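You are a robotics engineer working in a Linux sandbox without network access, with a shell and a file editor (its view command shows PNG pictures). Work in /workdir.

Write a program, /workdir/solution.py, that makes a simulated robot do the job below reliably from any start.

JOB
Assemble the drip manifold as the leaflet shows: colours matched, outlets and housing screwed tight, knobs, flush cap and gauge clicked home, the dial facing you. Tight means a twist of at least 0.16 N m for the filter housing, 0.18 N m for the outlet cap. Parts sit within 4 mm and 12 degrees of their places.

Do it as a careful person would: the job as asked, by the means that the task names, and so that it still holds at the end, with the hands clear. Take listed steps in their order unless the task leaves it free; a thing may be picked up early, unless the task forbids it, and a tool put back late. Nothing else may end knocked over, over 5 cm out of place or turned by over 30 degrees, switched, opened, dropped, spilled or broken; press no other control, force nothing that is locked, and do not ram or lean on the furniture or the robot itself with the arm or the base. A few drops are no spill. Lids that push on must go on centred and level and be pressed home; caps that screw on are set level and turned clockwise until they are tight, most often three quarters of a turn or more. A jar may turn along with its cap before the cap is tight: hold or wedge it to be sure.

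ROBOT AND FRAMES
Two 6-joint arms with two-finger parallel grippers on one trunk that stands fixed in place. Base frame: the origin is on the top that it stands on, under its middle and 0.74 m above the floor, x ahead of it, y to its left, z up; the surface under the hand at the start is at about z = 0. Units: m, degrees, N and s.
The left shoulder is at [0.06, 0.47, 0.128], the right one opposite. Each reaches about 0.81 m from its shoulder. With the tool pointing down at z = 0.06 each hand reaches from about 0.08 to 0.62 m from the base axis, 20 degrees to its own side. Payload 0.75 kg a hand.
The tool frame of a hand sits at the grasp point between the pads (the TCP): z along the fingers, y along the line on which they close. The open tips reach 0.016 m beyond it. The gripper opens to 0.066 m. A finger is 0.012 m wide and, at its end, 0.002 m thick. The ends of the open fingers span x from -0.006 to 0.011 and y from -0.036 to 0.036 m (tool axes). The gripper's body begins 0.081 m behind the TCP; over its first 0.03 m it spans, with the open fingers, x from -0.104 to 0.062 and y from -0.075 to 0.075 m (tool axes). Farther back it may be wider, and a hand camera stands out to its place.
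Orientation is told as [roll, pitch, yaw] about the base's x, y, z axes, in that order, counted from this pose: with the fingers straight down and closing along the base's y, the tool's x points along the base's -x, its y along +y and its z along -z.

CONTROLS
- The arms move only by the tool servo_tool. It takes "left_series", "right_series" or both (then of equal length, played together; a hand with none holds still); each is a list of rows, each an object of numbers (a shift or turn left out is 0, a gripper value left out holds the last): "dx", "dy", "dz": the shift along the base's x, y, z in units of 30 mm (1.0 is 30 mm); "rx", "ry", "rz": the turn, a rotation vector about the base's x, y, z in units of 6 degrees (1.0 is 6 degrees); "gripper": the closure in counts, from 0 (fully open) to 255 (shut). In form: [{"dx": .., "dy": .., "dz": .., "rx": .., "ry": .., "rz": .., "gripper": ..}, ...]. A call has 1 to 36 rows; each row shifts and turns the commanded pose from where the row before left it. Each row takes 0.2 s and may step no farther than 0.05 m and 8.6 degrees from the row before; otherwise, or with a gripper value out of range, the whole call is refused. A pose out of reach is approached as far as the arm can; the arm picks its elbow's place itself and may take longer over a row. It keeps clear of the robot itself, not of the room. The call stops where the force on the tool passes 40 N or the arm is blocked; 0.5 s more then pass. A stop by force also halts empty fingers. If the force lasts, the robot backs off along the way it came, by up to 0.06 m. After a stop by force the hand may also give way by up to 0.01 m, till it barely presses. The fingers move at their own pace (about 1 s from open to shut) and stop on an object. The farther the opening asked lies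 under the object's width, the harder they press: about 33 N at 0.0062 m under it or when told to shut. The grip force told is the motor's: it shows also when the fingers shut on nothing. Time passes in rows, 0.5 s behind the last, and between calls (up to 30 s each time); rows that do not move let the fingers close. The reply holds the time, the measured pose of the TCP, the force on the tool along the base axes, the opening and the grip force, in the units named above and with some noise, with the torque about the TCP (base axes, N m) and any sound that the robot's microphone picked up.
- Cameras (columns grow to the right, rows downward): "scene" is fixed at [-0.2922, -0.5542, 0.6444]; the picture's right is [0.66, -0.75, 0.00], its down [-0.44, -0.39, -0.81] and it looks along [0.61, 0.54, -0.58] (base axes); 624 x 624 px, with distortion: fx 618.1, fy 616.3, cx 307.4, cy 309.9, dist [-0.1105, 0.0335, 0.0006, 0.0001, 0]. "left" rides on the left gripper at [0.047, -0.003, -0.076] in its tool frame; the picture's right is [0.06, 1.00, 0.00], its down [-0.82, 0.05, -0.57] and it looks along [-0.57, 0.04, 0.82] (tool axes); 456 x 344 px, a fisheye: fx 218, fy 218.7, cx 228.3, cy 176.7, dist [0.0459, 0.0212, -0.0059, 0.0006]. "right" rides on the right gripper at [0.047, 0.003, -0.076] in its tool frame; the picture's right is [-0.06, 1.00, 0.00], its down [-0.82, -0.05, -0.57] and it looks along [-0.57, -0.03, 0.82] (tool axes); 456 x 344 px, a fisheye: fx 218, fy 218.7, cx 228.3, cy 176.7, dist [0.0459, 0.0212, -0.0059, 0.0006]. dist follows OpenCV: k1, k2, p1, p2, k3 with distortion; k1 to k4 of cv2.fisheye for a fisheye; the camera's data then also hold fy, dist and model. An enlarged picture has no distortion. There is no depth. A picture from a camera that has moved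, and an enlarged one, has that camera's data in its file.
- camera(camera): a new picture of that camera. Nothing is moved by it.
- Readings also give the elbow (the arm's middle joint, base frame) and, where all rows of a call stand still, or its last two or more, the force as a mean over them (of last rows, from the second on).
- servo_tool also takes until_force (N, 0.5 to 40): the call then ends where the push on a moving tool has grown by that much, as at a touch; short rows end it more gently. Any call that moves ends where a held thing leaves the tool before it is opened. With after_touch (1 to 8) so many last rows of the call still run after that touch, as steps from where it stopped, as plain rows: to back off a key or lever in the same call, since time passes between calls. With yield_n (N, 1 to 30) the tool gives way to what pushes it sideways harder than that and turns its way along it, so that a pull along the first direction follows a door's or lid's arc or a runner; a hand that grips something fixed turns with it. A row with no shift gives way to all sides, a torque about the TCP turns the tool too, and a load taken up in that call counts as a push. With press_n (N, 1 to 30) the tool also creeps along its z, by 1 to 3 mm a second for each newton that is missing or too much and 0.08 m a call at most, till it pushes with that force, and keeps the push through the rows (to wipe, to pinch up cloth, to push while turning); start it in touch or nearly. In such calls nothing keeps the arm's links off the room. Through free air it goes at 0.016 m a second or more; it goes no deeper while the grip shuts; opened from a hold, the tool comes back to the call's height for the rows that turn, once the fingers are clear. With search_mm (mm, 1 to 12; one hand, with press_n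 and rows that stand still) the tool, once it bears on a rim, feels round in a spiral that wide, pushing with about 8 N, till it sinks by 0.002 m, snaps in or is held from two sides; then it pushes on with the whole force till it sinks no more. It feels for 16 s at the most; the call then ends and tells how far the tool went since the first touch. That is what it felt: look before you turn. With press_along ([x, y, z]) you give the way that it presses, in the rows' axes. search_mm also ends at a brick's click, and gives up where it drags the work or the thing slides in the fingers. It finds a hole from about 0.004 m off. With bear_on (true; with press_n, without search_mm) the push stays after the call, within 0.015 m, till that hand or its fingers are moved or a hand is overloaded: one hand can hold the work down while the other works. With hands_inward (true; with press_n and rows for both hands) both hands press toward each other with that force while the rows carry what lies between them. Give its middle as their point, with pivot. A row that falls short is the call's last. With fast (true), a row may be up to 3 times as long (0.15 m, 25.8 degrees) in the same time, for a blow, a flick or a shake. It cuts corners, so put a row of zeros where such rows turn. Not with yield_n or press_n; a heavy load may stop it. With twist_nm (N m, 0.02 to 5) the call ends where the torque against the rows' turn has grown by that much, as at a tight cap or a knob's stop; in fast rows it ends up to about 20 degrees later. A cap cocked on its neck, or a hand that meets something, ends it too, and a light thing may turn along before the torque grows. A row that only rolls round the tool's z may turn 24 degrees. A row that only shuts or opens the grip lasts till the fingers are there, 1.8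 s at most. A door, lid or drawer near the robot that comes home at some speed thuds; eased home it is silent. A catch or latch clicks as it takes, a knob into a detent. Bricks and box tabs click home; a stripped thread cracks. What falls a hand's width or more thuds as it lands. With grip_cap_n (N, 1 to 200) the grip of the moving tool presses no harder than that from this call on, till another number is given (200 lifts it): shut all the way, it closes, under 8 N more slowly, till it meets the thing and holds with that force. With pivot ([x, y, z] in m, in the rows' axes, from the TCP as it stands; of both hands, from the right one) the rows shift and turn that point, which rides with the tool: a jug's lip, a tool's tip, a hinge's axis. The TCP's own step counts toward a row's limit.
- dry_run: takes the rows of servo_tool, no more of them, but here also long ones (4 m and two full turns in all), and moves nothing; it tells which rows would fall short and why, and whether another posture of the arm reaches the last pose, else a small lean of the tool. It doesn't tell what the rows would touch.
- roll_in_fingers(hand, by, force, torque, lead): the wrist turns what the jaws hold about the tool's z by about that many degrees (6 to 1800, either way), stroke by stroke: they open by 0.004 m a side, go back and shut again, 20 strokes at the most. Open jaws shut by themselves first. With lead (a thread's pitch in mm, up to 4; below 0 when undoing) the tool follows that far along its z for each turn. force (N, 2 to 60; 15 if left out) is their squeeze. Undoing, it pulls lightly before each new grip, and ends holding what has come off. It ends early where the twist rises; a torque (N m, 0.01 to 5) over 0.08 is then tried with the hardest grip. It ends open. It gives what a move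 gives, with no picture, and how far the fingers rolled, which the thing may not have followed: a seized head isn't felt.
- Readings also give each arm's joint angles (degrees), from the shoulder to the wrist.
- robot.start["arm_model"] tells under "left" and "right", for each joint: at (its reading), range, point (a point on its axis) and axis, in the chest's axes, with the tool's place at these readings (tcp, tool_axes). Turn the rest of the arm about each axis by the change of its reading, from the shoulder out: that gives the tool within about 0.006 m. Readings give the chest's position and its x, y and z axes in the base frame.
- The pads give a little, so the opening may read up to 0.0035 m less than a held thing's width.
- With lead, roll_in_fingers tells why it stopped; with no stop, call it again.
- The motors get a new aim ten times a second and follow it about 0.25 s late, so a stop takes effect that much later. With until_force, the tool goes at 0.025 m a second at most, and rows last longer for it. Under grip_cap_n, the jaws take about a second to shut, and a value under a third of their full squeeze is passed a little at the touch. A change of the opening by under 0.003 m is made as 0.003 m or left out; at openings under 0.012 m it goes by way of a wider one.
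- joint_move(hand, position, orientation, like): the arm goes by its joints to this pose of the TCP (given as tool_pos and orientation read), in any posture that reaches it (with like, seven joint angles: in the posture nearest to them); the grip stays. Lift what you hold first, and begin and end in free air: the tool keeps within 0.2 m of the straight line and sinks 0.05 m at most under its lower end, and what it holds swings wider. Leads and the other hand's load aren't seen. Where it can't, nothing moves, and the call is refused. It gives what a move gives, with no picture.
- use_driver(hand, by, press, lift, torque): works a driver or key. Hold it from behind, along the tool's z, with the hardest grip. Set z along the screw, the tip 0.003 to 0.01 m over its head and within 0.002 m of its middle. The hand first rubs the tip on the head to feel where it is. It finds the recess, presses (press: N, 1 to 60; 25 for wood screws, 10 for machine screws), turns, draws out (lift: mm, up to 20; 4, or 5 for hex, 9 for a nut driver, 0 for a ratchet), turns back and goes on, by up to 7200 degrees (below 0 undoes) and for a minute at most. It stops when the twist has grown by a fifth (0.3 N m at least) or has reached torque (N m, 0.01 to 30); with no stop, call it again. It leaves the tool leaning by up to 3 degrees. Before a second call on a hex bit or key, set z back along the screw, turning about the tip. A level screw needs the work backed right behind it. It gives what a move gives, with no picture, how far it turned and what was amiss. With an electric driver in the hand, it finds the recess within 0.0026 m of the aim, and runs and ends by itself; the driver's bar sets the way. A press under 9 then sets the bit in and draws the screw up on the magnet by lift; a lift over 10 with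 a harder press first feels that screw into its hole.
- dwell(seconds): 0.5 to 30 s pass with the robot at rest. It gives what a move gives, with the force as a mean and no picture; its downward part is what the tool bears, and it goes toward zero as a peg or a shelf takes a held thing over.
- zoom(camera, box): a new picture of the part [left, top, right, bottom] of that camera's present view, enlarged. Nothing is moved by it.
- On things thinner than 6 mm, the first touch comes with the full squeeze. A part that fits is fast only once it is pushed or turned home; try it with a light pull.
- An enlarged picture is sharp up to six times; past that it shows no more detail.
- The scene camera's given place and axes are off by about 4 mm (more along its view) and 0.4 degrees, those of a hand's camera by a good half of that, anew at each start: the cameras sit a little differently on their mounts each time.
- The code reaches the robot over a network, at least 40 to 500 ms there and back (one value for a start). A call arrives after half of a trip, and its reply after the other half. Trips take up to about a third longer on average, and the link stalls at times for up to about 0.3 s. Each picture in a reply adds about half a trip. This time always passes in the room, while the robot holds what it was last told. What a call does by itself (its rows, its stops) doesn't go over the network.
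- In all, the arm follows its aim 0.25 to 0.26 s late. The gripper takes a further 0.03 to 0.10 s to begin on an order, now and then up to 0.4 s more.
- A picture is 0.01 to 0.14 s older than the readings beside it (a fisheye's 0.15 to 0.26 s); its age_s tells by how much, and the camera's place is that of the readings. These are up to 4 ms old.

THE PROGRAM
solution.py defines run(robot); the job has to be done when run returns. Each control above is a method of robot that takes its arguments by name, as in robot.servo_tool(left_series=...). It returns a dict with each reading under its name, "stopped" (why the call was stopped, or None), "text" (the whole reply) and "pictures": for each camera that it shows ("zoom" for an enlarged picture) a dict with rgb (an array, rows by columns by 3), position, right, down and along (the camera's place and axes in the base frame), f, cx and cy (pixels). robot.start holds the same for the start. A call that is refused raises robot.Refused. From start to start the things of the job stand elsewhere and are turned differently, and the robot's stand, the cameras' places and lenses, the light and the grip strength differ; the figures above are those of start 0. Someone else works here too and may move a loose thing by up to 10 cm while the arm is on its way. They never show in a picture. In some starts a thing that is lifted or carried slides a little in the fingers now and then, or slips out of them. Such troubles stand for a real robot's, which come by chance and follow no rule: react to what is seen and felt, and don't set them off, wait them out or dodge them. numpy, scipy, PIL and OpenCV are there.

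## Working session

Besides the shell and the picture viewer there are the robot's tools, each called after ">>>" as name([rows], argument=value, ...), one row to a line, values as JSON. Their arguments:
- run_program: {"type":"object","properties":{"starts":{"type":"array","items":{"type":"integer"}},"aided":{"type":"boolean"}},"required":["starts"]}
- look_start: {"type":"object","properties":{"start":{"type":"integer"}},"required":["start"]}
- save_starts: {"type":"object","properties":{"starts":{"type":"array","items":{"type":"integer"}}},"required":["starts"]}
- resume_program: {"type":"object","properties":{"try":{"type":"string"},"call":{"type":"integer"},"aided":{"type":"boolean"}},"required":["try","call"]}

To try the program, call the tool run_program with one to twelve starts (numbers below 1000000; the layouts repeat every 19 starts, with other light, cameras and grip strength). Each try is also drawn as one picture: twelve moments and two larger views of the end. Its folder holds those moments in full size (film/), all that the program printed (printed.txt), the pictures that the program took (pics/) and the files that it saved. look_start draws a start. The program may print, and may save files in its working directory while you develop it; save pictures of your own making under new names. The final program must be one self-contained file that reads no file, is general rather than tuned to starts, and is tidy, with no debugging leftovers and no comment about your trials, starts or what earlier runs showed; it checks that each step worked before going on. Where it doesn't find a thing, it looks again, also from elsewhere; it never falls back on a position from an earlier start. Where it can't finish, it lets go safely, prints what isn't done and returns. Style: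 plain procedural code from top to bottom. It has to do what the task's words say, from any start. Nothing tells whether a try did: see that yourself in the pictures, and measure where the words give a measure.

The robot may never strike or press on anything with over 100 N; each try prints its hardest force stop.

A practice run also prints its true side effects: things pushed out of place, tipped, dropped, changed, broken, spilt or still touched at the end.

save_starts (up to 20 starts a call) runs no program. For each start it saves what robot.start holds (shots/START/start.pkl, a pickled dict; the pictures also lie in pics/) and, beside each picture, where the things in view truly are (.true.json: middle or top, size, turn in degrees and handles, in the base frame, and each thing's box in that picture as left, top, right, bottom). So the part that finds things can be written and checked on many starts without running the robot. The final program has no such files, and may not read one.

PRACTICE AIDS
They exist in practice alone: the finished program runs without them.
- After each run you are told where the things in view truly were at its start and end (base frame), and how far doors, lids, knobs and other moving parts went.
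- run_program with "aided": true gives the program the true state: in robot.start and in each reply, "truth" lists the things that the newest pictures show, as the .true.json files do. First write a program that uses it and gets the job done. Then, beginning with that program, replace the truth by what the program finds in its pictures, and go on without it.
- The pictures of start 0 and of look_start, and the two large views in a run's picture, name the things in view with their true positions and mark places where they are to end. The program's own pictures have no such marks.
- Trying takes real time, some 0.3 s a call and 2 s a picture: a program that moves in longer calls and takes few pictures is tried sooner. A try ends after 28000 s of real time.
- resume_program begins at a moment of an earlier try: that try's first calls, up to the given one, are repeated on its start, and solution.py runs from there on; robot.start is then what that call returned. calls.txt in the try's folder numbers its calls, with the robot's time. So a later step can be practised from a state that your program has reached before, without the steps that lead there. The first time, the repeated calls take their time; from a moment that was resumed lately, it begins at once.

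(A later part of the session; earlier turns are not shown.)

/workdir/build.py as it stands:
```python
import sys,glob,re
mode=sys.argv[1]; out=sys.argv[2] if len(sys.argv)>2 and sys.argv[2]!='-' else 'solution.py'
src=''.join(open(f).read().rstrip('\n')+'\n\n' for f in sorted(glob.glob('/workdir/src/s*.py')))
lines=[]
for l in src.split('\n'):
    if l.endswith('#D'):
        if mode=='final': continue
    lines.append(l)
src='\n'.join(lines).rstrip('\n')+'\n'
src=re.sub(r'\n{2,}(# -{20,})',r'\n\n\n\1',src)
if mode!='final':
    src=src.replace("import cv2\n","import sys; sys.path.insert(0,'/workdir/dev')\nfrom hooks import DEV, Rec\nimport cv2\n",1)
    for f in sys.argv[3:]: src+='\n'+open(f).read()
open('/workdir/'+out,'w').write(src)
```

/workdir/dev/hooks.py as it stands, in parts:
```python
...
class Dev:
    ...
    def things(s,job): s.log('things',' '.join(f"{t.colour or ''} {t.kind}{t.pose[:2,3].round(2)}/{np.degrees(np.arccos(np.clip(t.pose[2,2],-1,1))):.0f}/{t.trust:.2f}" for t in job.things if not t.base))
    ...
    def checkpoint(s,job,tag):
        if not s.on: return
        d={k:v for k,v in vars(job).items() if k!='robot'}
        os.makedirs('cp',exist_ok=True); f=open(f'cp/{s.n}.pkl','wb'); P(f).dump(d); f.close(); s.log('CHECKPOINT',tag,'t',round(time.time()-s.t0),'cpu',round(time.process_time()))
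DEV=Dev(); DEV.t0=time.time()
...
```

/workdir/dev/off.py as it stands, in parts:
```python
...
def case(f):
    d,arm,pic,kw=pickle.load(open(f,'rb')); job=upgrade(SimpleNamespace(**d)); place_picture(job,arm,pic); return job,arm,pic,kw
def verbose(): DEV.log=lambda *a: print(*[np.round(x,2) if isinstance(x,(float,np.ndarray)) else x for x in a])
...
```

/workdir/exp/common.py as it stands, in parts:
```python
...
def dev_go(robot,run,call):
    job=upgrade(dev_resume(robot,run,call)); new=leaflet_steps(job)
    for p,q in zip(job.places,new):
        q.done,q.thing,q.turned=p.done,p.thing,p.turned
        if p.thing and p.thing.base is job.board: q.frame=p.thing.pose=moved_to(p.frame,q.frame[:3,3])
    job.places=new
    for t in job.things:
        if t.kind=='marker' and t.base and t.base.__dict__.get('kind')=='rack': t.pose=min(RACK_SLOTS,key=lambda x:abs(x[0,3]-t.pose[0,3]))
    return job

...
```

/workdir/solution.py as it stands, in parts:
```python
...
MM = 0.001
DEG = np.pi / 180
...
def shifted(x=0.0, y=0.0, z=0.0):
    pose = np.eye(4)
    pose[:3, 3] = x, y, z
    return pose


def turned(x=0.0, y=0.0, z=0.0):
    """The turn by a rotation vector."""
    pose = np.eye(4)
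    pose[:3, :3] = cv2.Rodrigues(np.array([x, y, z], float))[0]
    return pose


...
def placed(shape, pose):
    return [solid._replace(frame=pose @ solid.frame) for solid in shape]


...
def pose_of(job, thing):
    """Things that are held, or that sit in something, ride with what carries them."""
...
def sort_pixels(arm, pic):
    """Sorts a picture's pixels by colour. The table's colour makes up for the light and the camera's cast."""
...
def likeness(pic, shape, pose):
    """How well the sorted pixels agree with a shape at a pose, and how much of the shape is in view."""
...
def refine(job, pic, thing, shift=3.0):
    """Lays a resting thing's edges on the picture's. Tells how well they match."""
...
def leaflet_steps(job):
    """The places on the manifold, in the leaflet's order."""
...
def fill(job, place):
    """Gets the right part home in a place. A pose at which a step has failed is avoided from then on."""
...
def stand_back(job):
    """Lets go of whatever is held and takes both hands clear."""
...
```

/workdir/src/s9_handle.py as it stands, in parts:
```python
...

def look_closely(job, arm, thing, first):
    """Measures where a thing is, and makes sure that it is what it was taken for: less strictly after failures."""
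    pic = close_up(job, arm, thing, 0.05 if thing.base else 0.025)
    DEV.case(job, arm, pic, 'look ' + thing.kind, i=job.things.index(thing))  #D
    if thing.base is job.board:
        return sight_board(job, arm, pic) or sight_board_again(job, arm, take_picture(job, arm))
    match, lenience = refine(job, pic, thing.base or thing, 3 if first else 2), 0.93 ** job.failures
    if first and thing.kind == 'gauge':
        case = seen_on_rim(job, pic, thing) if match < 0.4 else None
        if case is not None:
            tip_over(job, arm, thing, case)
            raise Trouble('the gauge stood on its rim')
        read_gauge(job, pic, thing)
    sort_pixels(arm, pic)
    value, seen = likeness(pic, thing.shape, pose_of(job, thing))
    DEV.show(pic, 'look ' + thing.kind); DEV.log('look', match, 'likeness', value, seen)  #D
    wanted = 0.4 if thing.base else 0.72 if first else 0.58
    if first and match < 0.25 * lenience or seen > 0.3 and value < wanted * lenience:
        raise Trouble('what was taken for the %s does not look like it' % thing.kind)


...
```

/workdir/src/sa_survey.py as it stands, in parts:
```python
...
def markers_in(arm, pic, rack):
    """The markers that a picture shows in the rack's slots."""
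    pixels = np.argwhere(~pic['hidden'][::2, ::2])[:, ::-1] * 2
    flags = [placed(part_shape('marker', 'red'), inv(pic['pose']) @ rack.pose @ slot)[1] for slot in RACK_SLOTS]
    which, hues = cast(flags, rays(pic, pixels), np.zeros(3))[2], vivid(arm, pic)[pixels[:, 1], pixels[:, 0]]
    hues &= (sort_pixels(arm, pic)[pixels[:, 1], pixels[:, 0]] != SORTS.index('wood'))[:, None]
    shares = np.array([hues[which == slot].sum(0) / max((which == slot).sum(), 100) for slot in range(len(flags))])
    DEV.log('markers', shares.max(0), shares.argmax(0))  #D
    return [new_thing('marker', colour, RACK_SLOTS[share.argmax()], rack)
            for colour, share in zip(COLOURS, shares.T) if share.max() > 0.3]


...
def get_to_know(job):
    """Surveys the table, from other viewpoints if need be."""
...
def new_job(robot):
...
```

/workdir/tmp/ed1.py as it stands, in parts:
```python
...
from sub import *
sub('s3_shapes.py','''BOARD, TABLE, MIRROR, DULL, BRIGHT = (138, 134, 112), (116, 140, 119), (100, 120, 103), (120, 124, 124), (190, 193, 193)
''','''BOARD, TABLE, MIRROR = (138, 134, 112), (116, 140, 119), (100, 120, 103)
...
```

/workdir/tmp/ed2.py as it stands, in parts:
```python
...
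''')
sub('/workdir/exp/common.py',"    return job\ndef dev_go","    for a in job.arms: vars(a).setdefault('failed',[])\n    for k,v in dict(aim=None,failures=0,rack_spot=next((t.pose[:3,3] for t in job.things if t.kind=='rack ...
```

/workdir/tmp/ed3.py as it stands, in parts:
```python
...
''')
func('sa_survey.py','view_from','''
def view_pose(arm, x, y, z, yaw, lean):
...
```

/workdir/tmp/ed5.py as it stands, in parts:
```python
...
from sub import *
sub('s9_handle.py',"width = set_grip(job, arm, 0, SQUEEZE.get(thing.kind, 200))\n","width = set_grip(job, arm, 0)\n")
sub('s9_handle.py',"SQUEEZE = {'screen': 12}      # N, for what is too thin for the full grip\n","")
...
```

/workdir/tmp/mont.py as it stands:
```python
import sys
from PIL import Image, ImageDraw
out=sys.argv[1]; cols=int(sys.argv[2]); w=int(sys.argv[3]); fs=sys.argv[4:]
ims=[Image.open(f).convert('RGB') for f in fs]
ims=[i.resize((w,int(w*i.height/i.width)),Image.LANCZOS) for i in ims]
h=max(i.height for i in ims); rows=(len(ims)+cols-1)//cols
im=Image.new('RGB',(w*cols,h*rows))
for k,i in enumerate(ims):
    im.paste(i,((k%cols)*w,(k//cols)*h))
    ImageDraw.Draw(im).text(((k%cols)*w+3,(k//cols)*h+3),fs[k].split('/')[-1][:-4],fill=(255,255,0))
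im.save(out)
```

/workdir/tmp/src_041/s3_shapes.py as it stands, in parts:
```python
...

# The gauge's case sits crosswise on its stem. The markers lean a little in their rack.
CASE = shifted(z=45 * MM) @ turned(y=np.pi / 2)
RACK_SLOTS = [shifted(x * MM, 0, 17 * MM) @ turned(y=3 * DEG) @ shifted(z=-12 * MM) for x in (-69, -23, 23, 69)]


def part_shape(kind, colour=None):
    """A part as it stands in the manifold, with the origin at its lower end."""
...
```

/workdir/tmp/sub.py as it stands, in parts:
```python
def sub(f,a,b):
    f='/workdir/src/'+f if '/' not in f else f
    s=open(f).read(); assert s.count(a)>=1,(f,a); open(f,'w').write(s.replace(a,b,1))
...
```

```bash
cd /workdir && cat src/s8_plan.py; grep -v "things\|board " runs/041_start83/dev.txt | awk -F'[# ]' '$2>=800 && $2<=1000' | cut -c1-170 | head -70
```

```text
# ---------------------------------------------------------------- planning a move

# How a kind of thing is gripped, standing and otherwise: its width there and the fingertips' height on it (mm).
# A second way is a makeshift for a tight spot.
GRIPS = {'knob': ([(25.8, 3.5)], [(25.8, 8)]), 'insert': ([(25, 18)], [(25, 20.5)]), 'cap': ([(36, 7)], [(36, 12)]),
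         'screen': ([(26, 33)], [(26, 33)]), 'housing': ([(46.2, 33)], [(46.2, 35)]),
         'flush cap': ([(22, 3.5)], [(22, 8)]), 'gauge': ([(20.4, 38)], [(44, 45), (20, 12.5)]),
         'marker': ([(4, 79)], [(44, 85)])}
SPINS = [turned(z=spin * DEG) for spin in range(0, 360, 15)]
THIN = 0.005
BENT = 37 * DEG       # with a straighter elbow, the joints' friction alone comes near the force that stops the arm
FOLDED = 130 * DEG    # with an elbow bent further, the arm is stiff against the table and unsteady when it leans


def grasps_of(thing):
    """Widths, tool poses in the thing's frame, and costs. Flat things are taken by their faces where they stand."""
    upright = is_upright(thing.pose)
    yaws = (0,) if thing.kind in ROUND else (90, -90) if upright else (0, 180)
    for rank, (width, tips) in enumerate(np.array(GRIPS[thing.kind][not upright]) * MM):
        hand = hand_points(width + 0.004)
        leans = np.arange(15, 68, 7.5) if width < THIN else np.arange(-150, 151, 7.5)      # a thin tip stays in view
        ways = list(product(yaws, leans, [0]))
        if thing.kind == 'gauge' and width > 0.04:      # its round case can also be taken askew
            ways += product(yaws, (-90, 90), (-45, -30, -15, 15, 30, 45))
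        for yaw, lean, skew in np.array(ways) * DEG:
            height, depth = (tips + 0.006 * abs(np.sin(lean)), 0) if upright else (tips, 0.003)
            grasp = shifted(z=height) @ turned(x=skew) @ pointing((0, 0, 0), yaw, lean) @ shifted(z=depth - TIP)
            if clearance(carry(grasp, hand), thing.shape) > 0:
                low_camera = thing.kind in ROUND and not upright and lean < 0
                yield width, grasp, 8 * rank + 4 * abs(skew) + 6 * low_camera


def alike(thing, pose):
    """The poses in which a thing looks the same and can be gripped with the fingers level, or nearly so."""
    if thing.kind not in ROUND:
        return [pose]
    frames = [pose @ spin for spin in SPINS]
    return frames if abs(pose[2, 2]) > 0.9 else [frame for frame in frames if abs(frame[2, 1]) < 0.55]


def above_table(tool):
    """The pose, raised if need be so that the fingertips stay off the table."""
    lowest = carry(tool, [(-0.006, 0, TIP), (0.006, 0, TIP)])[:, 2].min()
    return shifted(z=max(0, 0.001 - lowest)) @ tool


def in_range(arm, tool, entry, bent=0.0):
    """Whether the arm reaches a pose, and the same so much higher, with a little to spare."""
    spare = unit((tool[:3, 3] - arm.shoulder) * (1, 1, 0)) * 0.005 + (0, 0, entry)
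    return min(leeway(arm, tool), leeway(arm, shifted(*spare) @ tool)) > 0 and joints_for(arm, tool)[2] > bent


def room_for(arm, solids, tool, hand):
    """The least room that the hand has on its way down to a pose."""
    if carry(tool, hand)[:, 2].min() < -0.002:
        return 0.0
    points = np.vstack([carry(raised(arm, tool, height), hand) for height in (0, 0.03, 0.07, 0.12)])
    return min(clearance(points, solids), carry(tool, HAND_BODY)[:, 2].min() - 0.006)


def room_in_turning(arm, solids, start, end, grasp, hand):
    """The least room that the hand has while it turns a thing on the spot."""
    tools = [turned_about(start, angle) @ start @ grasp for angle in np.linspace(0, difference(start, end)[5], 8)]
    if min(leeway(arm, tool) for tool in tools) < 0 or np.ptp([joints_for(arm, tool)[5] for tool in tools]) > np.pi:
        return 0.0
    return min(clearance(carry(tool, hand), solids) for tool in tools)


def cost_of_room(room):
    return ((0.012 - room) / 0.003) ** 2 if room > 0.0015 else np.inf


def free_turn(arm, solids, seat, grasp, hand):
    """How far the hand can go round a seat's axis from a grasp: back (below zero) and clockwise."""
    limits = []
    for sense in (-1, 1):
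        for angle in np.arange(10, 310, 10) * sense * DEG:
            tool = turned_about(seat, angle) @ seat @ grasp
            if (not in_range(arm, tool, 0.01, BENT) or sense * joints_for(arm, tool)[5] > 152 * DEG
                    or clearance(carry(tool, hand), solids) < 0.003):
                break
        limits.append(angle - sense * 10 * DEG)
    return limits


def best_frame(arm, solids, frames, grasp, hand, place=None):
    """The cost of the best of several poses for a thing in this grasp, and that pose."""
    entry, bent = (place.entry + 0.008, BENT) if place else (0.02, 0)
    options, best = [], (np.inf, None)
    for frame in frames:
        tool = above_table(frame @ grasp)
        if tilt_of(tool) < 67 * DEG and in_range(arm, tool, entry, bent):
            joints = joints_for(arm, tool)
            facing = place.view * angle_between(tool[:3, 0] * (1, 1, 0), place.camera) if place else 0.6 * joints[5]
            failures = sum(is_near(moved_to(failed, failed[:3, 3] * (1, 1, 0) + tool[:3, 3] * UP), tool, 0.03, 25 * DEG)
                           for failed in arm.failed)
            leaning = (tilt_of(tool) / (15 * DEG)) ** 2 * (1 + max(joints[2] - FOLDED, 0) / (10 * DEG))
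            cost = leaning + 20 * abs(tool[2, 1]) + abs(facing) + 0.5 * abs(joints[3]) + 2 * failures ** 2
            options.append((cost, frame, tool))
    for cost, frame, tool in sorted(options, key=lambda option: option[0]):
        if cost >= best[0]:
            break
        cost += cost_of_room(room_for(arm, solids, tool, hand))
        if cost < best[0]:
            best = cost, frame
    if place and place.twist and best[0] < np.inf:
        back, forth = free_turn(arm, solids, best[1], grasp, hand)
        return best[0] + (200 * DEG / (forth - back + DEG)) ** 2, best[1]
    return best


def plan_move(job, arms, thing, frames, place=None):
    """The best arm and grasp for taking a thing to one of these poses, if there is any."""
    def least_cost(grip):
        tilts = min(tilt_of(start @ grip[1]) for start in starts), tilt_of(frames[0] @ grip[1])
        return grip[2] + (norm(tilts) / (15 * DEG)) ** 2

    solids, starts, best = obstacles(job, thing), alike(thing, pose_of(job, thing)), None
    for width, grasp, awkward in sorted(grasps_of(thing), key=least_cost):
        if least_cost((width, grasp, awkward)) > (best.cost if best else 42):
            break
        for arm, gap in product(arms, (0.02, 0.012)):
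            opening = min(width + gap, 0.066)
            leaving = hand_points(min(width + 0.011, 0.066))
            cost, start = best_frame(arm, solids, starts, grasp, hand_points(opening),
                                     place if thing.base is job.board else None)
            more, end = best_frame(arm, solids, frames, grasp, leaving, place) if cost < np.inf else (np.inf, None)
            cost += more + awkward + 2 * (gap < 0.02)
            if cost < np.inf and thing.base is job.board:
                cost += cost_of_room(room_in_turning(arm, solids, start, end, grasp, leaving))
            if cost < (best.cost if best else np.inf):
                best = Record(cost=cost, arm=arm, thing=thing, grasp=grasp, start=start, end=end, width=width,
                              opening=opening, room=room_for(arm, solids, end @ grasp, leaving),
                              tilt=tilt_of(end @ grasp))
    return best


def free_spots(job, thing, arm):
    """Spots on the table with room round them and within an arm's easy reach, the best first."""
    solids, spots = obstacles(job, thing), []
    here = pose_of(job, thing)[:3, 3]
    near = here if norm((here - arm.shoulder)[:2]) < 0.5 else (0.22, 0)
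    for x in np.arange(0.1, 0.5, 0.02):
        for y in np.arange(-0.4, 0.41, 0.02):
            if 0.24 < np.hypot(x - arm.shoulder[0], y - arm.shoulder[1]) < 0.55:
                room = clearance(np.array([(x, y, 0.01), (x, y, 0.06)]), solids, 0.07)
                if room > 0.035:
                    spots.append((np.hypot(x - near[0], y - near[1]) - 3 * room, x, y))
    return [shifted(x, y) for _, x, y in sorted(spots)]


def mounting_grasps(thing, tilt):
    """The grasps for mounting a thing that rests at this tilt: from above, or, if it lies, aslant by its upper end."""
    grasps = grasps_of(new_thing(thing.kind, thing.colour, turned(y=tilt * DEG)))
    return [(width, grasp) for width, grasp, awkward in grasps
            if abs(tilt_of(grasp) - 45 * DEG * bool(tilt)) < DEG and not awkward]


def plan_setting_down(job, thing, arm, tilt):
    """A move to a spot from which this arm can take the thing on."""
    def handy(frame):
        return any(best_frame(arm, solids, alike(thing, frame), grasp, hand_points(min(width + 0.02, 0.066)))[0]
                   < (20 if tilt else 3) for width, grasp in onward)

    rest, solids, plans = resting(thing.shape, turned(y=tilt * DEG)), obstacles(job, thing), []
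    onward, turn = mounting_grasps(thing, tilt), abs(np.arccos(pose_of(job, thing)[2, 2]) - abs(tilt) * DEG)
    for rank, spot in enumerate(free_spots(job, thing, arm)[5 * max(thing.moves - 1, 0)::4][:12]):
        frames = [spot @ spin @ rest for spin in SPINS]
        frames = list(filter(handy, frames)) if tilt else frames * handy(frames[0])
        plan = plan_move(job, job.arms, thing, frames) if frames else None
        if plan:
            plans.append((plan.cost + rank / 2, rank, plan))
            if plan.room > 0.008 and plan.tilt < 10 * DEG + turn / 2:
                break
    return min(plans)[2] if plans else None


#800 look 0.85 likeness 0.65 1.00
#800 miss [  1.57   0.5  -55.72] [-1.73  0.95  0.24]
#802 look 0.69 likeness 0.67 1.00
#802 miss [-0.79 -0.6  -3.15] [-0.37  0.53  0.2 ]
#804 look 0.69 likeness 0.63 1.00
#804 miss [ 1.15 -0.63 -1.3 ] [-0.37 -0.09  0.21]
#805 shut t 1601.70 F [-4.63 -0.28  2.63] T [ 0.01 -0.11 -0.06] open 2.70 32.70
#807 swing -2.90 27.62
#807 in hand [ 1.01  0.22 -1.91  0.31 -2.73 -0.12] match 0.88 87
#808 CHECKPOINT over marker t 2112 cpu 77
#811 swing 0.30 28.07
#811 in hand [ 0.92  0.07 -1.91  0.04 -2.43 -0.06] match 0.96 150
#811 line up [-0.46 -0.11  0.36]
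#812 dip [-0.99 -0.2  24.72] aim 21.16 t 1612.70 F [2.5 1.5 6.1] T [-0.37  0.19  0.2 ] open 2.70 32.80
#813 scribbled [-1.44 -0.77 15.57] t 1619.90 F [11.5  8.3  4.7] T [-0.23  0.16  0.14] open 3.10 33.00
#814 dip [-1.19 -1.32  9.09] aim 12.57 t 1621.30 F [8.3 6.7 7.3] T [-0.03  0.08  0.16] open 2.70 33.10
#815 sunk [-2.02 -1.73  3.17] t 1622.40 F [-14.5 -11.2  -1.3] T [ 0.22 -0.48 -0.15] open 3.10 33.40
#818 check 0.89 64 [-0.14  0.    0.83 -0.06 -2.27  0.28]
#820 check 1.00 80 [-0.09 -0.02  0.14  0.06 -2.25 -0.23]
#820 CHECKPOINT STEP 17 marker t 2146 cpu 77
#820 TAKE orange marker right [ 0.52 -0.41  0.  ] cost 6.85 tilts 20.36 22.50 room 12.00 t 1626.30
#823 look 0.68 likeness 0.28 1.00
#823 TROUBLE what was taken for the marker does not look like it
#823 CHECKPOINT trouble t 2150 cpu 78
#839 markers [0.01 0.78 0.62 0.71] [0. 3. 0. 2.]
#839 rack [ 447.22 -390.94   -2.7 ] -10.88 match 0.64
#839 TAKE orange marker right [ 0.51 -0.4   0.  ] cost 9.61 tilts 22.99 22.50 room 12.00 t 1653.40
#842 look 0.69 likeness 0.27 1.00
#842 TROUBLE what was taken for the marker does not look like it
#842 CHECKPOINT trouble t 2177 cpu 79
#858 markers [0.   0.62 0.73 0.75] [0. 3. 0. 2.]
#858 rack [ 451.49 -391.96   -0.  ] -10.98 match 0.73
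#858 TAKE orange marker right [ 0.52 -0.41  0.  ] cost 15.52 tilts 22.99 22.50 room 12.00 t 1683.50
#861 look 0.72 likeness 0.27 1.00
#861 TROUBLE what was taken for the marker does not look like it
#861 CHECKPOINT trouble t 2202 cpu 81
#877 markers [0.   0.76 0.63 0.7 ] [0. 3. 0. 2.]
#877 rack [ 447.17 -391.06   -2.71] -10.87 match 0.62
#877 TAKE orange marker right [ 0.51 -0.4   0.  ] cost 25.64 tilts 23.11 22.50 room 12.00 t 1711.30
#880 look 0.70 likeness 0.27 1.00
#880 TROUBLE what was taken for the marker does not look like it
#880 CHECKPOINT trouble t 2225 cpu 82
#896 markers [0.01 0.7  0.64 0.71] [0. 3. 0. 2.]
#896 rack [ 452.3  -391.91    0.09] -10.90 match 0.67
#896 TAKE orange marker right [ 0.52 -0.4   0.  ] cost 28.33 tilts 52.65 52.50 room 10.22 t 1740.20
#899 look 0.64 likeness 0.12 0.72
#899 TROUBLE what was taken for the marker does not look like it
#899 CHECKPOINT trouble t 2252 cpu 84
#915 markers [0.   0.71 0.63 0.71] [1. 3. 0. 2.]
#915 rack [ 451.58 -391.85    0.39] -11.01 match 0.74
#915 TAKE orange marker right [ 0.52 -0.4   0.  ] cost 30.73 tilts 52.68 52.50 room 10.22 t 1771.10
#918 look 0.66 likeness 0.11 0.75
#918 TROUBLE what was taken for the marker does not look like it
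#918 CHECKPOINT trouble t 2279 cpu 86
#934 markers [0.01 0.8  0.59 0.7 ] [0. 3. 0. 2.]
#934 rack [ 447.28 -391.05   -2.86] -10.86 match 0.62
#934 TAKE orange marker right [ 0.51 -0.4   0.  ] cost 36.86 tilts 52.72 52.50 room 10.22 t 1800.50
#937 look 0.59 likeness 0.10 0.76
#937 TROUBLE what was taken for the marker does not look like it
#937 CHECKPOINT trouble t 2306 cpu 87
#953 markers [0.   0.61 0.72 0.75] [1. 3. 0. 2.]
#953 rack [ 451.65 -391.65    0.26] -11.06 match 0.73
#953 TAKE orange marker right [ 0.52 -0.4   0.  ] cost 39.51 tilts 23.00 22.50 room 12.00 t 1830.10
#956 look 0.71 likeness 0.27 1.00
#956 miss [ -0.31   4.02 -61.13] [-0.76  0.72  0.79]
#957    reply: stopped in row 11 (right hand): the force on the tool passed its limit at 40 N (the readings are from after the stop); the commanded pose is now the measur
#957 TROUBLE the right hand met something: stopped in row 11 (right hand): the force on the tool passed its limit at 40 N (the readings are from after the stop); the comm
#957 CHECKPOINT trouble t 2336 cpu 89
#973 markers [0.   0.71 0.51 0.7 ] [0. 3. 0. 2.]
#973 rack [ 453.73 -391.98   -0.06] -10.86 match 0.61
```

```bash
cd /workdir && python build.py dev solution.py exp/common.py && cat > dev/t68.py <<'E'
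from off import *
fs=sorted(glob.glob('/workdir/runs/041_start*/cases/*look_marker.pkl')+glob.glob('/workdir/runs/039_start6*/cases/*look_marker.pkl'))
leans=np.arange(-6,6.1,1.5)
for f in fs:
    job,arm,pic,kw=case(f); th=job.things[kw['i']]
    m=refine(job,pic,th.base or th,3); sort_pixels(arm,pic)
    if not th.base or th.base is job.board: continue
    p0=th.pose; v=[]
    piv=shifted(z=0.012)
    for a in leans:
        p=p0@piv@turned(y=(a-3)*DEG*np.sign(p0[0,0]))@inv(piv)
        v.append(likeness(pic,th.shape,th.base.pose@p)[0])
    v=np.array(v); print(f.split('/')[3],f.split('/')[-1][:4],th.colour,'x00',round(p0[0,0],2),'m',round(m,2),v,leans[v.argmax()], 'h',round(pic['tool'][2,3],3))
E
python dev/t68.py > tmp/t68.txt; awk '{print $(NF-2)}' tmp/t68.txt | sort | uniq -c; head -50 tmp/t68.txt; grep start83 tmp/t68.txt
```

```text
     26 -6.0
    144 3.0
039_start60 0732 green x00 1.0 m 0.72 [0.05 0.08 0.09 0.1  0.13 0.33 0.59 0.49 0.37] 3.0 h 0.156
039_start60 0734 green x00 1.0 m 0.63 [0.06 0.07 0.07 0.09 0.15 0.34 0.58 0.49 0.33] 3.0 h 0.104
039_start60 0755 orange x00 1.0 m 0.82 [0.24 0.25 0.24 0.23 0.33 0.52 0.77 0.69 0.59] 3.0 h 0.158
039_start60 0757 orange x00 1.0 m 0.68 [0.22 0.22 0.2  0.19 0.22 0.42 0.77 0.61 0.42] 3.0 h 0.103
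039_start60 0759 orange x00 1.0 m 0.67 [0.2  0.17 0.16 0.17 0.2  0.46 0.73 0.65 0.53] 3.0 h 0.1
039_start60 0780 blue x00 1.0 m 0.64 [0.05 0.06 0.07 0.09 0.16 0.37 0.65 0.54 0.41] 3.0 h 0.165
039_start60 0782 blue x00 1.0 m 0.64 [0.05 0.06 0.06 0.07 0.09 0.33 0.71 0.61 0.43] 3.0 h 0.106
039_start60 0826 red x00 1.0 m 0.67 [0.27 0.27 0.25 0.24 0.23 0.42 0.82 0.7  0.51] 3.0 h 0.16
039_start60 0828 red x00 1.0 m 0.61 [0.23 0.2  0.18 0.16 0.17 0.4  0.76 0.65 0.48] 3.0 h 0.098
039_start60 0830 red x00 1.0 m 0.62 [0.24 0.21 0.19 0.17 0.19 0.39 0.79 0.62 0.45] 3.0 h 0.097
039_start61 0748 green x00 1.0 m 0.74 [0.09 0.11 0.1  0.14 0.18 0.43 0.73 0.6  0.38] 3.0 h 0.156
039_start61 0750 green x00 1.0 m 0.75 [0.08 0.1  0.1  0.12 0.18 0.36 0.7  0.48 0.32] 3.0 h 0.101
039_start61 0752 green x00 1.0 m 0.79 [0.09 0.1  0.13 0.15 0.26 0.44 0.74 0.42 0.28] 3.0 h 0.101
039_start61 0774 orange x00 1.0 m 0.7 [0.23 0.22 0.22 0.21 0.3  0.49 0.79 0.72 0.6 ] 3.0 h 0.154
039_start61 0776 orange x00 1.0 m 0.71 [0.25 0.23 0.21 0.23 0.29 0.45 0.75 0.51 0.34] 3.0 h 0.097
039_start61 0778 orange x00 1.0 m 0.66 [0.27 0.23 0.24 0.26 0.32 0.45 0.74 0.49 0.34] 3.0 h 0.102
039_start61 0800 blue x00 1.0 m 0.62 [0.05 0.06 0.06 0.08 0.16 0.38 0.69 0.57 0.42] 3.0 h 0.166
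039_start61 0802 blue x00 1.0 m 0.66 [0.1  0.11 0.13 0.17 0.25 0.43 0.81 0.42 0.22] 3.0 h 0.105
039_start61 0804 blue x00 1.0 m 0.69 [0.13 0.16 0.17 0.22 0.32 0.54 0.82 0.37 0.19] 3.0 h 0.105
039_start61 0828 red x00 1.0 m 0.67 [0.25 0.24 0.23 0.21 0.23 0.45 0.79 0.72 0.59] 3.0 h 0.159
039_start61 0830 red x00 1.0 m 0.7 [0.41 0.42 0.49 0.52 0.59 0.72 0.76 0.42 0.19] 3.0 h 0.095
039_start61 0832 red x00 1.0 m 0.73 [0.26 0.24 0.22 0.22 0.27 0.42 0.79 0.5  0.31] 3.0 h 0.098
039_start63 0710 green x00 1.0 m 0.83 [0.08 0.09 0.1  0.11 0.13 0.35 0.72 0.56 0.33] 3.0 h 0.156
039_start63 0712 green x00 1.0 m 0.79 [0.1  0.12 0.15 0.22 0.28 0.45 0.68 0.36 0.23] 3.0 h 0.102
039_start63 0714 green x00 1.0 m 0.82 [0.11 0.12 0.14 0.17 0.21 0.35 0.67 0.39 0.27] 3.0 h 0.101
039_start63 0736 orange x00 1.0 m 0.74 [0.27 0.27 0.26 0.25 0.26 0.43 0.82 0.68 0.5 ] 3.0 h 0.153
039_start63 0738 orange x00 1.0 m 0.65 [0.25 0.23 0.22 0.23 0.28 0.4  0.74 0.52 0.37] 3.0 h 0.102
039_start63 0763 blue x00 1.0 m 0.61 [0.05 0.06 0.07 0.09 0.12 0.35 0.78 0.57 0.35] 3.0 h 0.16
039_start63 0765 blue x00 1.0 m 0.74 [0.1  0.12 0.15 0.2  0.3  0.52 0.85 0.35 0.19] 3.0 h 0.107
039_start63 0767 blue x00 1.0 m 0.77 [0.08 0.1  0.1  0.15 0.23 0.43 0.83 0.45 0.25] 3.0 h 0.102
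039_start63 0792 red x00 1.0 m 0.77 [0.26 0.25 0.23 0.22 0.2  0.43 0.79 0.7  0.54] 3.0 h 0.158
039_start63 0794 red x00 1.0 m 0.82 [0.3  0.29 0.29 0.33 0.38 0.55 0.85 0.4  0.27] 3.0 h 0.096
039_start65 0709 green x00 1.0 m 0.83 [0.07 0.09 0.1  0.12 0.17 0.35 0.69 0.54 0.35] 3.0 h 0.158
039_start65 0711 green x00 1.0 m 0.74 [0.08 0.09 0.1  0.15 0.24 0.38 0.66 0.38 0.24] 3.0 h 0.101
039_start65 0734 orange x00 1.0 m 0.74 [0.27 0.28 0.27 0.27 0.3  0.46 0.78 0.63 0.48] 3.0 h 0.156
039_start65 0736 orange x00 1.0 m 0.71 [0.23 0.22 0.2  0.22 0.26 0.45 0.74 0.56 0.39] 3.0 h 0.105
039_start65 0738 orange x00 1.0 m 0.69 [0.25 0.24 0.24 0.26 0.32 0.48 0.73 0.49 0.33] 3.0 h 0.102
039_start65 0762 blue x00 1.0 m 0.66 [0.05 0.06 0.06 0.06 0.09 0.37 0.74 0.56 0.37] 3.0 h 0.163
039_start65 0764 blue x00 1.0 m 0.81 [0.09 0.1  0.13 0.15 0.23 0.44 0.85 0.43 0.22] 3.0 h 0.104
039_start65 0785 red x00 1.0 m 0.54 [0.31 0.3  0.29 0.27 0.26 0.44 0.76 0.72 0.6 ] 3.0 h 0.155
039_start65 0787 red x00 1.0 m 0.49 [0.33 0.31 0.28 0.3  0.36 0.55 0.86 0.53 0.4 ] 3.0 h 0.101
039_start65 0789 red x00 1.0 m 0.47 [0.3  0.29 0.28 0.26 0.32 0.47 0.84 0.59 0.46] 3.0 h 0.099
039_start68 0725 green x00 1.0 m 0.75 [0.06 0.06 0.07 0.09 0.12 0.32 0.71 0.5  0.3 ] 3.0 h 0.162
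039_start68 0727 green x00 1.0 m 0.68 [0.09 0.09 0.12 0.18 0.27 0.44 0.68 0.31 0.17] 3.0 h 0.105
039_start68 0747 orange x00 1.0 m 0.85 [0.28 0.28 0.27 0.25 0.24 0.47 0.79 0.7  0.56] 3.0 h 0.161
039_start68 0749 orange x00 1.0 m 0.78 [0.32 0.28 0.28 0.29 0.33 0.5  0.78 0.46 0.31] 3.0 h 0.102
039_start68 0769 blue x00 1.0 m 0.71 [0.05 0.05 0.06 0.08 0.14 0.36 0.68 0.56 0.42] 3.0 h 0.164
039_start68 0771 blue x00 1.0 m 0.72 [0.09 0.11 0.11 0.15 0.26 0.49 0.84 0.4  0.21] 3.0 h 0.105
039_start68 0792 red x00 1.0 m 0.66 [0.26 0.25 0.24 0.23 0.21 0.39 0.83 0.69 0.5 ] 3.0 h 0.158
039_start68 0794 red x00 1.0 m 0.69 [0.27 0.27 0.24 0.25 0.32 0.48 0.82 0.46 0.31] 3.0 h 0.1
041_start83 0800 green x00 1.0 m 0.85 [0.08 0.08 0.09 0.11 0.15 0.36 0.65 0.54 0.41] 3.0 h 0.157
041_start83 0802 green x00 1.0 m 0.7 [0.07 0.09 0.1  0.12 0.19 0.39 0.67 0.5  0.32] 3.0 h 0.105
041_start83 0804 green x00 1.0 m 0.69 [0.07 0.06 0.1  0.13 0.2  0.37 0.63 0.5  0.38] 3.0 h 0.103
041_start83 0823 orange x00 1.0 m 0.68 [0.79 0.59 0.44 0.41 0.31 0.24 0.28 0.32 0.32] -6.0 h 0.156
041_start83 0842 orange x00 1.0 m 0.69 [0.78 0.6  0.45 0.4  0.31 0.26 0.27 0.29 0.29] -6.0 h 0.156
041_start83 0861 orange x00 1.0 m 0.72 [0.78 0.59 0.45 0.4  0.31 0.25 0.27 0.29 0.3 ] -6.0 h 0.161
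041_start83 0880 orange x00 1.0 m 0.7 [0.78 0.61 0.42 0.37 0.29 0.25 0.27 0.28 0.28] -6.0 h 0.155
041_start83 0899 orange x00 1.0 m 0.64 [0.69 0.48 0.31 0.23 0.13 0.11 0.12 0.12 0.12] -6.0 h 0.154
041_start83 0918 orange x00 1.0 m 0.66 [0.73 0.53 0.31 0.23 0.14 0.12 0.11 0.13 0.13] -6.0 h 0.153
041_start83 0937 orange x00 1.0 m 0.59 [0.79 0.55 0.32 0.2  0.12 0.12 0.1  0.12 0.13] -6.0 h 0.153
041_start83 0956 orange x00 1.0 m 0.71 [0.79 0.59 0.42 0.36 0.29 0.25 0.27 0.29 0.29] -6.0 h 0.158
041_start83 0976 orange x00 1.0 m 0.57 [0.41 0.28 0.22 0.13 0.11 0.11 0.12 0.13 0.12] -6.0 h 0.154
041_start83 0995 orange x00 1.0 m 0.68 [0.6  0.46 0.43 0.34 0.27 0.27 0.3  0.31 0.32] -6.0 h 0.16
041_start83 0997 orange x00 1.0 m 0.64 [0.61 0.54 0.51 0.46 0.38 0.27 0.22 0.18 0.2 ] -6.0 h 0.1
041_start83 1016 orange x00 1.0 m 0.54 [0.38 0.29 0.17 0.13 0.13 0.11 0.12 0.12 0.13] -6.0 h 0.152
041_start83 1035 orange x00 1.0 m 0.55 [0.32 0.26 0.14 0.1  0.1  0.1  0.1  0.1  0.1 ] -6.0 h 0.16
041_start83 1054 orange x00 1.0 m 0.61 [0.47 0.46 0.38 0.29 0.25 0.28 0.3  0.3  0.31] -6.0 h 0.158
041_start83 1056 orange x00 1.0 m 0.61 [0.74 0.6  0.45 0.43 0.34 0.26 0.25 0.25 0.23] -6.0 h 0.124
041_start83 1076 orange x00 1.0 m 0.54 [0.37 0.3  0.17 0.12 0.11 0.11 0.11 0.11 0.11] -6.0 h 0.157
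041_start83 1095 orange x00 1.0 m 0.66 [0.51 0.5  0.45 0.35 0.28 0.26 0.3  0.32 0.32] -6.0 h 0.162
041_start83 1097 orange x00 1.0 m 0.63 [0.71 0.61 0.51 0.46 0.34 0.26 0.19 0.18 0.2 ] -6.0 h 0.097
041_start83 1099 orange x00 1.0 m 0.6 [0.65 0.55 0.53 0.48 0.41 0.32 0.24 0.19 0.19] -6.0 h 0.098
041_start83 1101 orange x00 1.0 m 0.62 [0.65 0.59 0.52 0.48 0.41 0.33 0.24 0.18 0.18] -6.0 h 0.098
041_start83 1103 orange x00 1.0 m 0.6 [0.65 0.58 0.55 0.51 0.39 0.31 0.22 0.19 0.21] -6.0 h 0.101
041_start83 1122 orange x00 1.0 m 0.57 [0.48 0.46 0.37 0.29 0.24 0.27 0.29 0.29 0.28] -6.0 h 0.155
041_start83 1124 orange x00 1.0 m 0.61 [0.64 0.58 0.5  0.45 0.37 0.29 0.21 0.18 0.19] -6.0 h 0.1
041_start83 1126 orange x00 1.0 m 0.61 [0.64 0.57 0.52 0.46 0.42 0.35 0.25 0.19 0.19] -6.0 h 0.097
041_start83 1128 orange x00 1.0 m 0.58 [0.64 0.55 0.5  0.48 0.4  0.3  0.22 0.18 0.18] -6.0 h 0.101
041_start83 1130 orange x00 1.0 m 0.59 [0.65 0.55 0.51 0.47 0.42 0.33 0.25 0.2  0.18] -6.0 h 0.097
```

```bash
cd /workdir && grep "markers\|rack" runs/041_start83/dev.txt | grep -v things | head -4; ls runs/041_start83/ov | grep -n "marker" | head -20; python tmp/mont.py tmp/m.png 3 456 $(ls runs/041_start83/ov/*markers.jpg | head -2) runs/041_start83/ov/0800_look_marker.jpg runs/041_start83/ov/0823_look_marker.jpg runs/041_start83/ov/0899_look_marker.jpg runs/041_start83/ov/0997_look_marker.jpg
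```

```text
#56 markers [0.77 0.74 0.6  0.68] [1. 3. 0. 2.]
#56 rack [ 452.3  -391.25    0.15] -11.06 match 0.91
#839 markers [0.01 0.78 0.62 0.71] [0. 3. 0. 2.]
#839 rack [ 447.22 -390.94   -2.7 ] -10.88 match 0.64
1:0056_markers.jpg
180:0799_hover_marker.jpg
181:0800_look_marker.jpg
182:0802_look_marker.jpg
183:0804_look_marker.jpg
184:0807_hand_marker.jpg
186:0811_hand_marker.jpg
187:0818_check_marker.jpg
188:0820_check_marker.jpg
189:0822_hover_marker.jpg
190:0823_look_marker.jpg
191:0839_markers.jpg
192:0841_hover_marker.jpg
193:0842_look_marker.jpg
194:0858_markers.jpg
195:0860_hover_marker.jpg
196:0861_look_marker.jpg
197:0877_markers.jpg
198:0879_hover_marker.jpg
199:0880_look_marker.jpg
```

View /workdir/tmp/m.png

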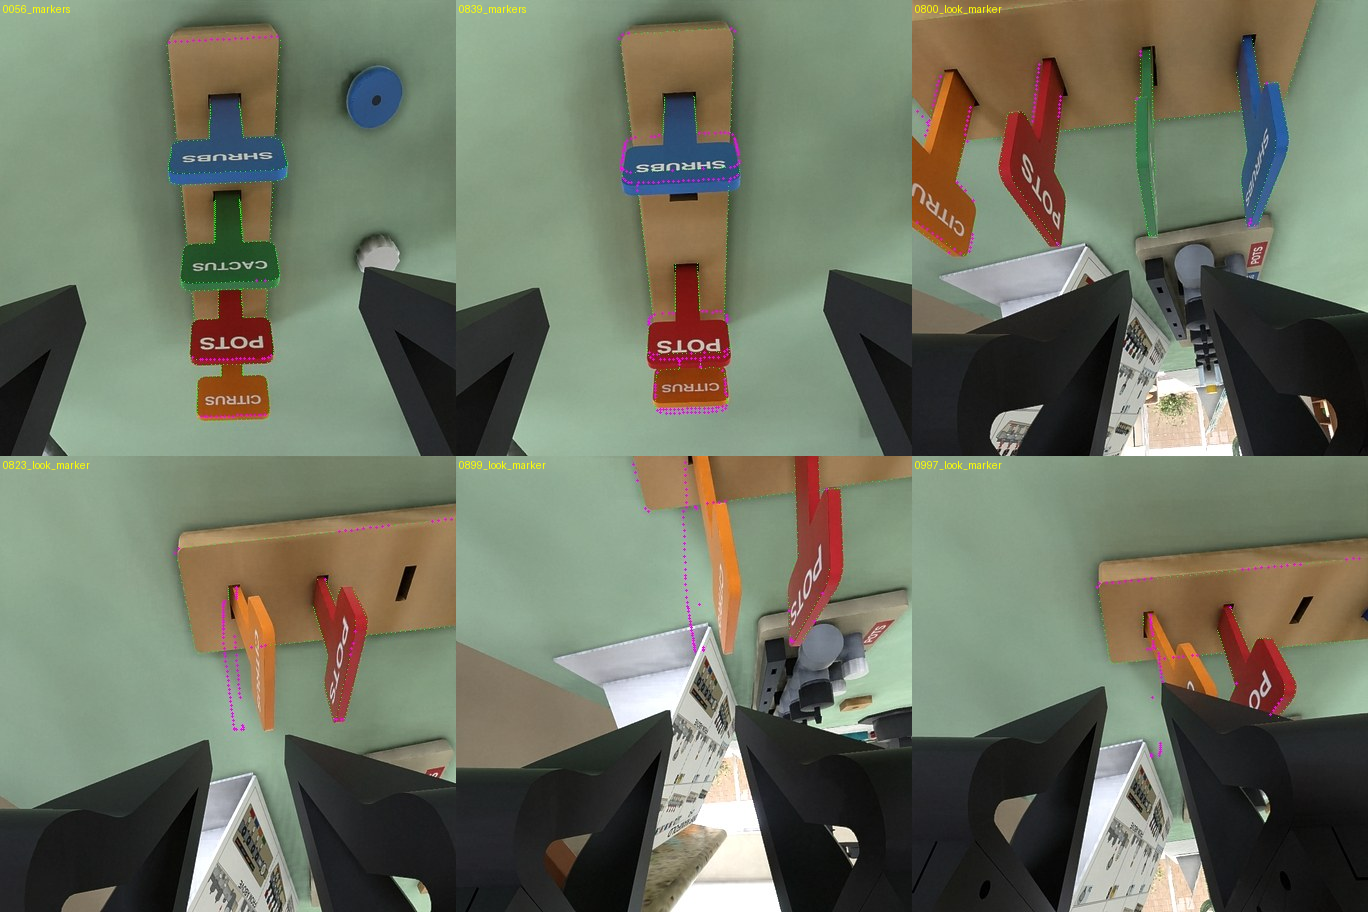

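```bash
cd /workdir && python - <<'E'
import sys; sys.path.insert(0,'/workdir/tmp')
from sub import *
sub('s3_shapes.py',"""# The gauge's case sits crosswise on its stem. The markers lean a little in their rack.
CASE = shifted(z=45 * MM) @ turned(y=np.pi / 2)
RACK_SLOTS = [shifted(x * MM, 0, 17 * MM) @ turned(y=3 * DEG) @ shifted(z=-12 * MM) for x in (-69, -23, 23, 69)]
""","""# The gauge's case sits crosswise on its stem. The markers stand loosely in their rack and lean a little.
CASE = shifted(z=45 * MM) @ turned(y=np.pi / 2)
LEANS = [shifted(z=17 * MM) @ turned(y=lean * DEG) @ shifted(z=-12 * MM) for lean in (3, 1.5, 4.5, 6, 0, -2, -4, -6)]
RACK_SLOTS = [shifted(x * MM) for x in (-69, -23, 23, 69)]
""")
sub('sa_survey.py',"""    flags = [placed(part_shape('marker', 'red'), inv(pic['pose']) @ rack.pose @ slot)[1] for slot in RACK_SLOTS]
""","""    poses = [slot @ LEANS[0] for slot in RACK_SLOTS]
    flags = [placed(part_shape('marker', 'red'), inv(pic['pose']) @ rack.pose @ pose)[1] for pose in poses]
""")
sub('sa_survey.py',"RACK_SLOTS[share.argmax()]","poses[share.argmax()]")
sub('s9_handle.py',"""    sort_pixels(arm, pic)
    value, seen = likeness""","""    sort_pixels(arm, pic)
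    if thing.base:
        thing.pose = lean_seen(job, pic, thing)
    value, seen = likeness""")
sub('s9_handle.py',"""def look_closely(""",'''def lean_seen(job, pic, marker):
    """The pose in which a marker leans in its slot of the rack."""
    slot = min(RACK_SLOTS, key=lambda slot: abs(slot[0, 3] - marker.pose[0, 3]))
    return max([marker.pose] + [slot @ lean for lean in LEANS],
               key=lambda pose: likeness(pic, marker.shape, pose_of(job, marker.base) @ pose)[0])


def look_closely(''')
sub('/workdir/exp/common.py',"""t.pose=min(RACK_SLOTS,key=lambda x:abs(x[0,3]-t.pose[0,3]))""","""t.pose=min(RACK_SLOTS,key=lambda x:abs(x[0,3]-t.pose[0,3]))@LEANS[0]""")
E
grep -n "\.base = \|\.base,\|base=" src/*.py | head -20
cat > exp/e16.py <<'E'
def run(robot):
    job = new_job(robot)
    try:
        get_to_know(job)
        job.places = leaflet_steps(job)
        for k,place in enumerate(job.places[:4]):
            DEV.checkpoint(job,'STEP %d %s'%(k,place.kind)); fill(job, place)
    except Trouble as trouble:
        print('Giving up: %s.' % trouble)
    stand_back(job)
    print([p.done for p in job.places[:4]])
E
python build.py dev solution.py exp/common.py exp/e16.py && cat > dev/t69.py <<'E'
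from off import *
verbose()
for n in ('0823','0899','0956','0997','0976','0800','0804'):
    job,arm,pic,kw=case(f'/workdir/runs/041_start83/cases/{n}_look_marker.pkl'); th=job.things[kw['i']]
    refine(job,pic,th.base,3); sort_pixels(arm,pic); th.pose=lean_seen(job,pic,th)
    print(n,np.degrees(np.arcsin(th.pose[0,2])),likeness(pic,th.shape,pose_of(job,th)))
E
python dev/t69.py
```

```text
src/s6_find.py:91:def new_thing(kind, colour, pose, base=None):
src/s6_find.py:93:    return Record(kind=kind, colour=colour, shape=part_shape(kind, colour), pose=pose, arm=None, base=base, trust=1.0,
src/s9_handle.py:64:    thing.arm, thing.base, arm.held = arm, None, thing
src/s9_handle.py:150:        refine(job, pic, thing.base, 8)
src/s9_handle.py:185:    thing.arm, thing.base, thing.pose, arm.held = None, base, pose, None
src/sa_survey.py:180:                  board=Record(shape=[], base=None), lost=False, things=[], fixtures=[], places=[], aim=None,
0823 -6.000000000000001 (np.float64(0.7872791519434629), np.float64(1.0))
0899 -6.000000000000001 (np.float64(0.6891891891891891), np.float64(0.7513513513513513))
0956 -6.000000000000001 (np.float64(0.7917293233082706), np.float64(1.0))
0997 -6.000000000000001 (np.float64(0.611111111111111), np.float64(0.5321100917431193))
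0976 -6.000000000000001 (np.float64(0.408421052631579), np.float64(0.7704918032786885))
0800 3.0 (np.float64(0.6472148541114059), np.float64(1.0))
0804 3.0 (np.float64(0.6269541778975742), np.float64(1.0))
```

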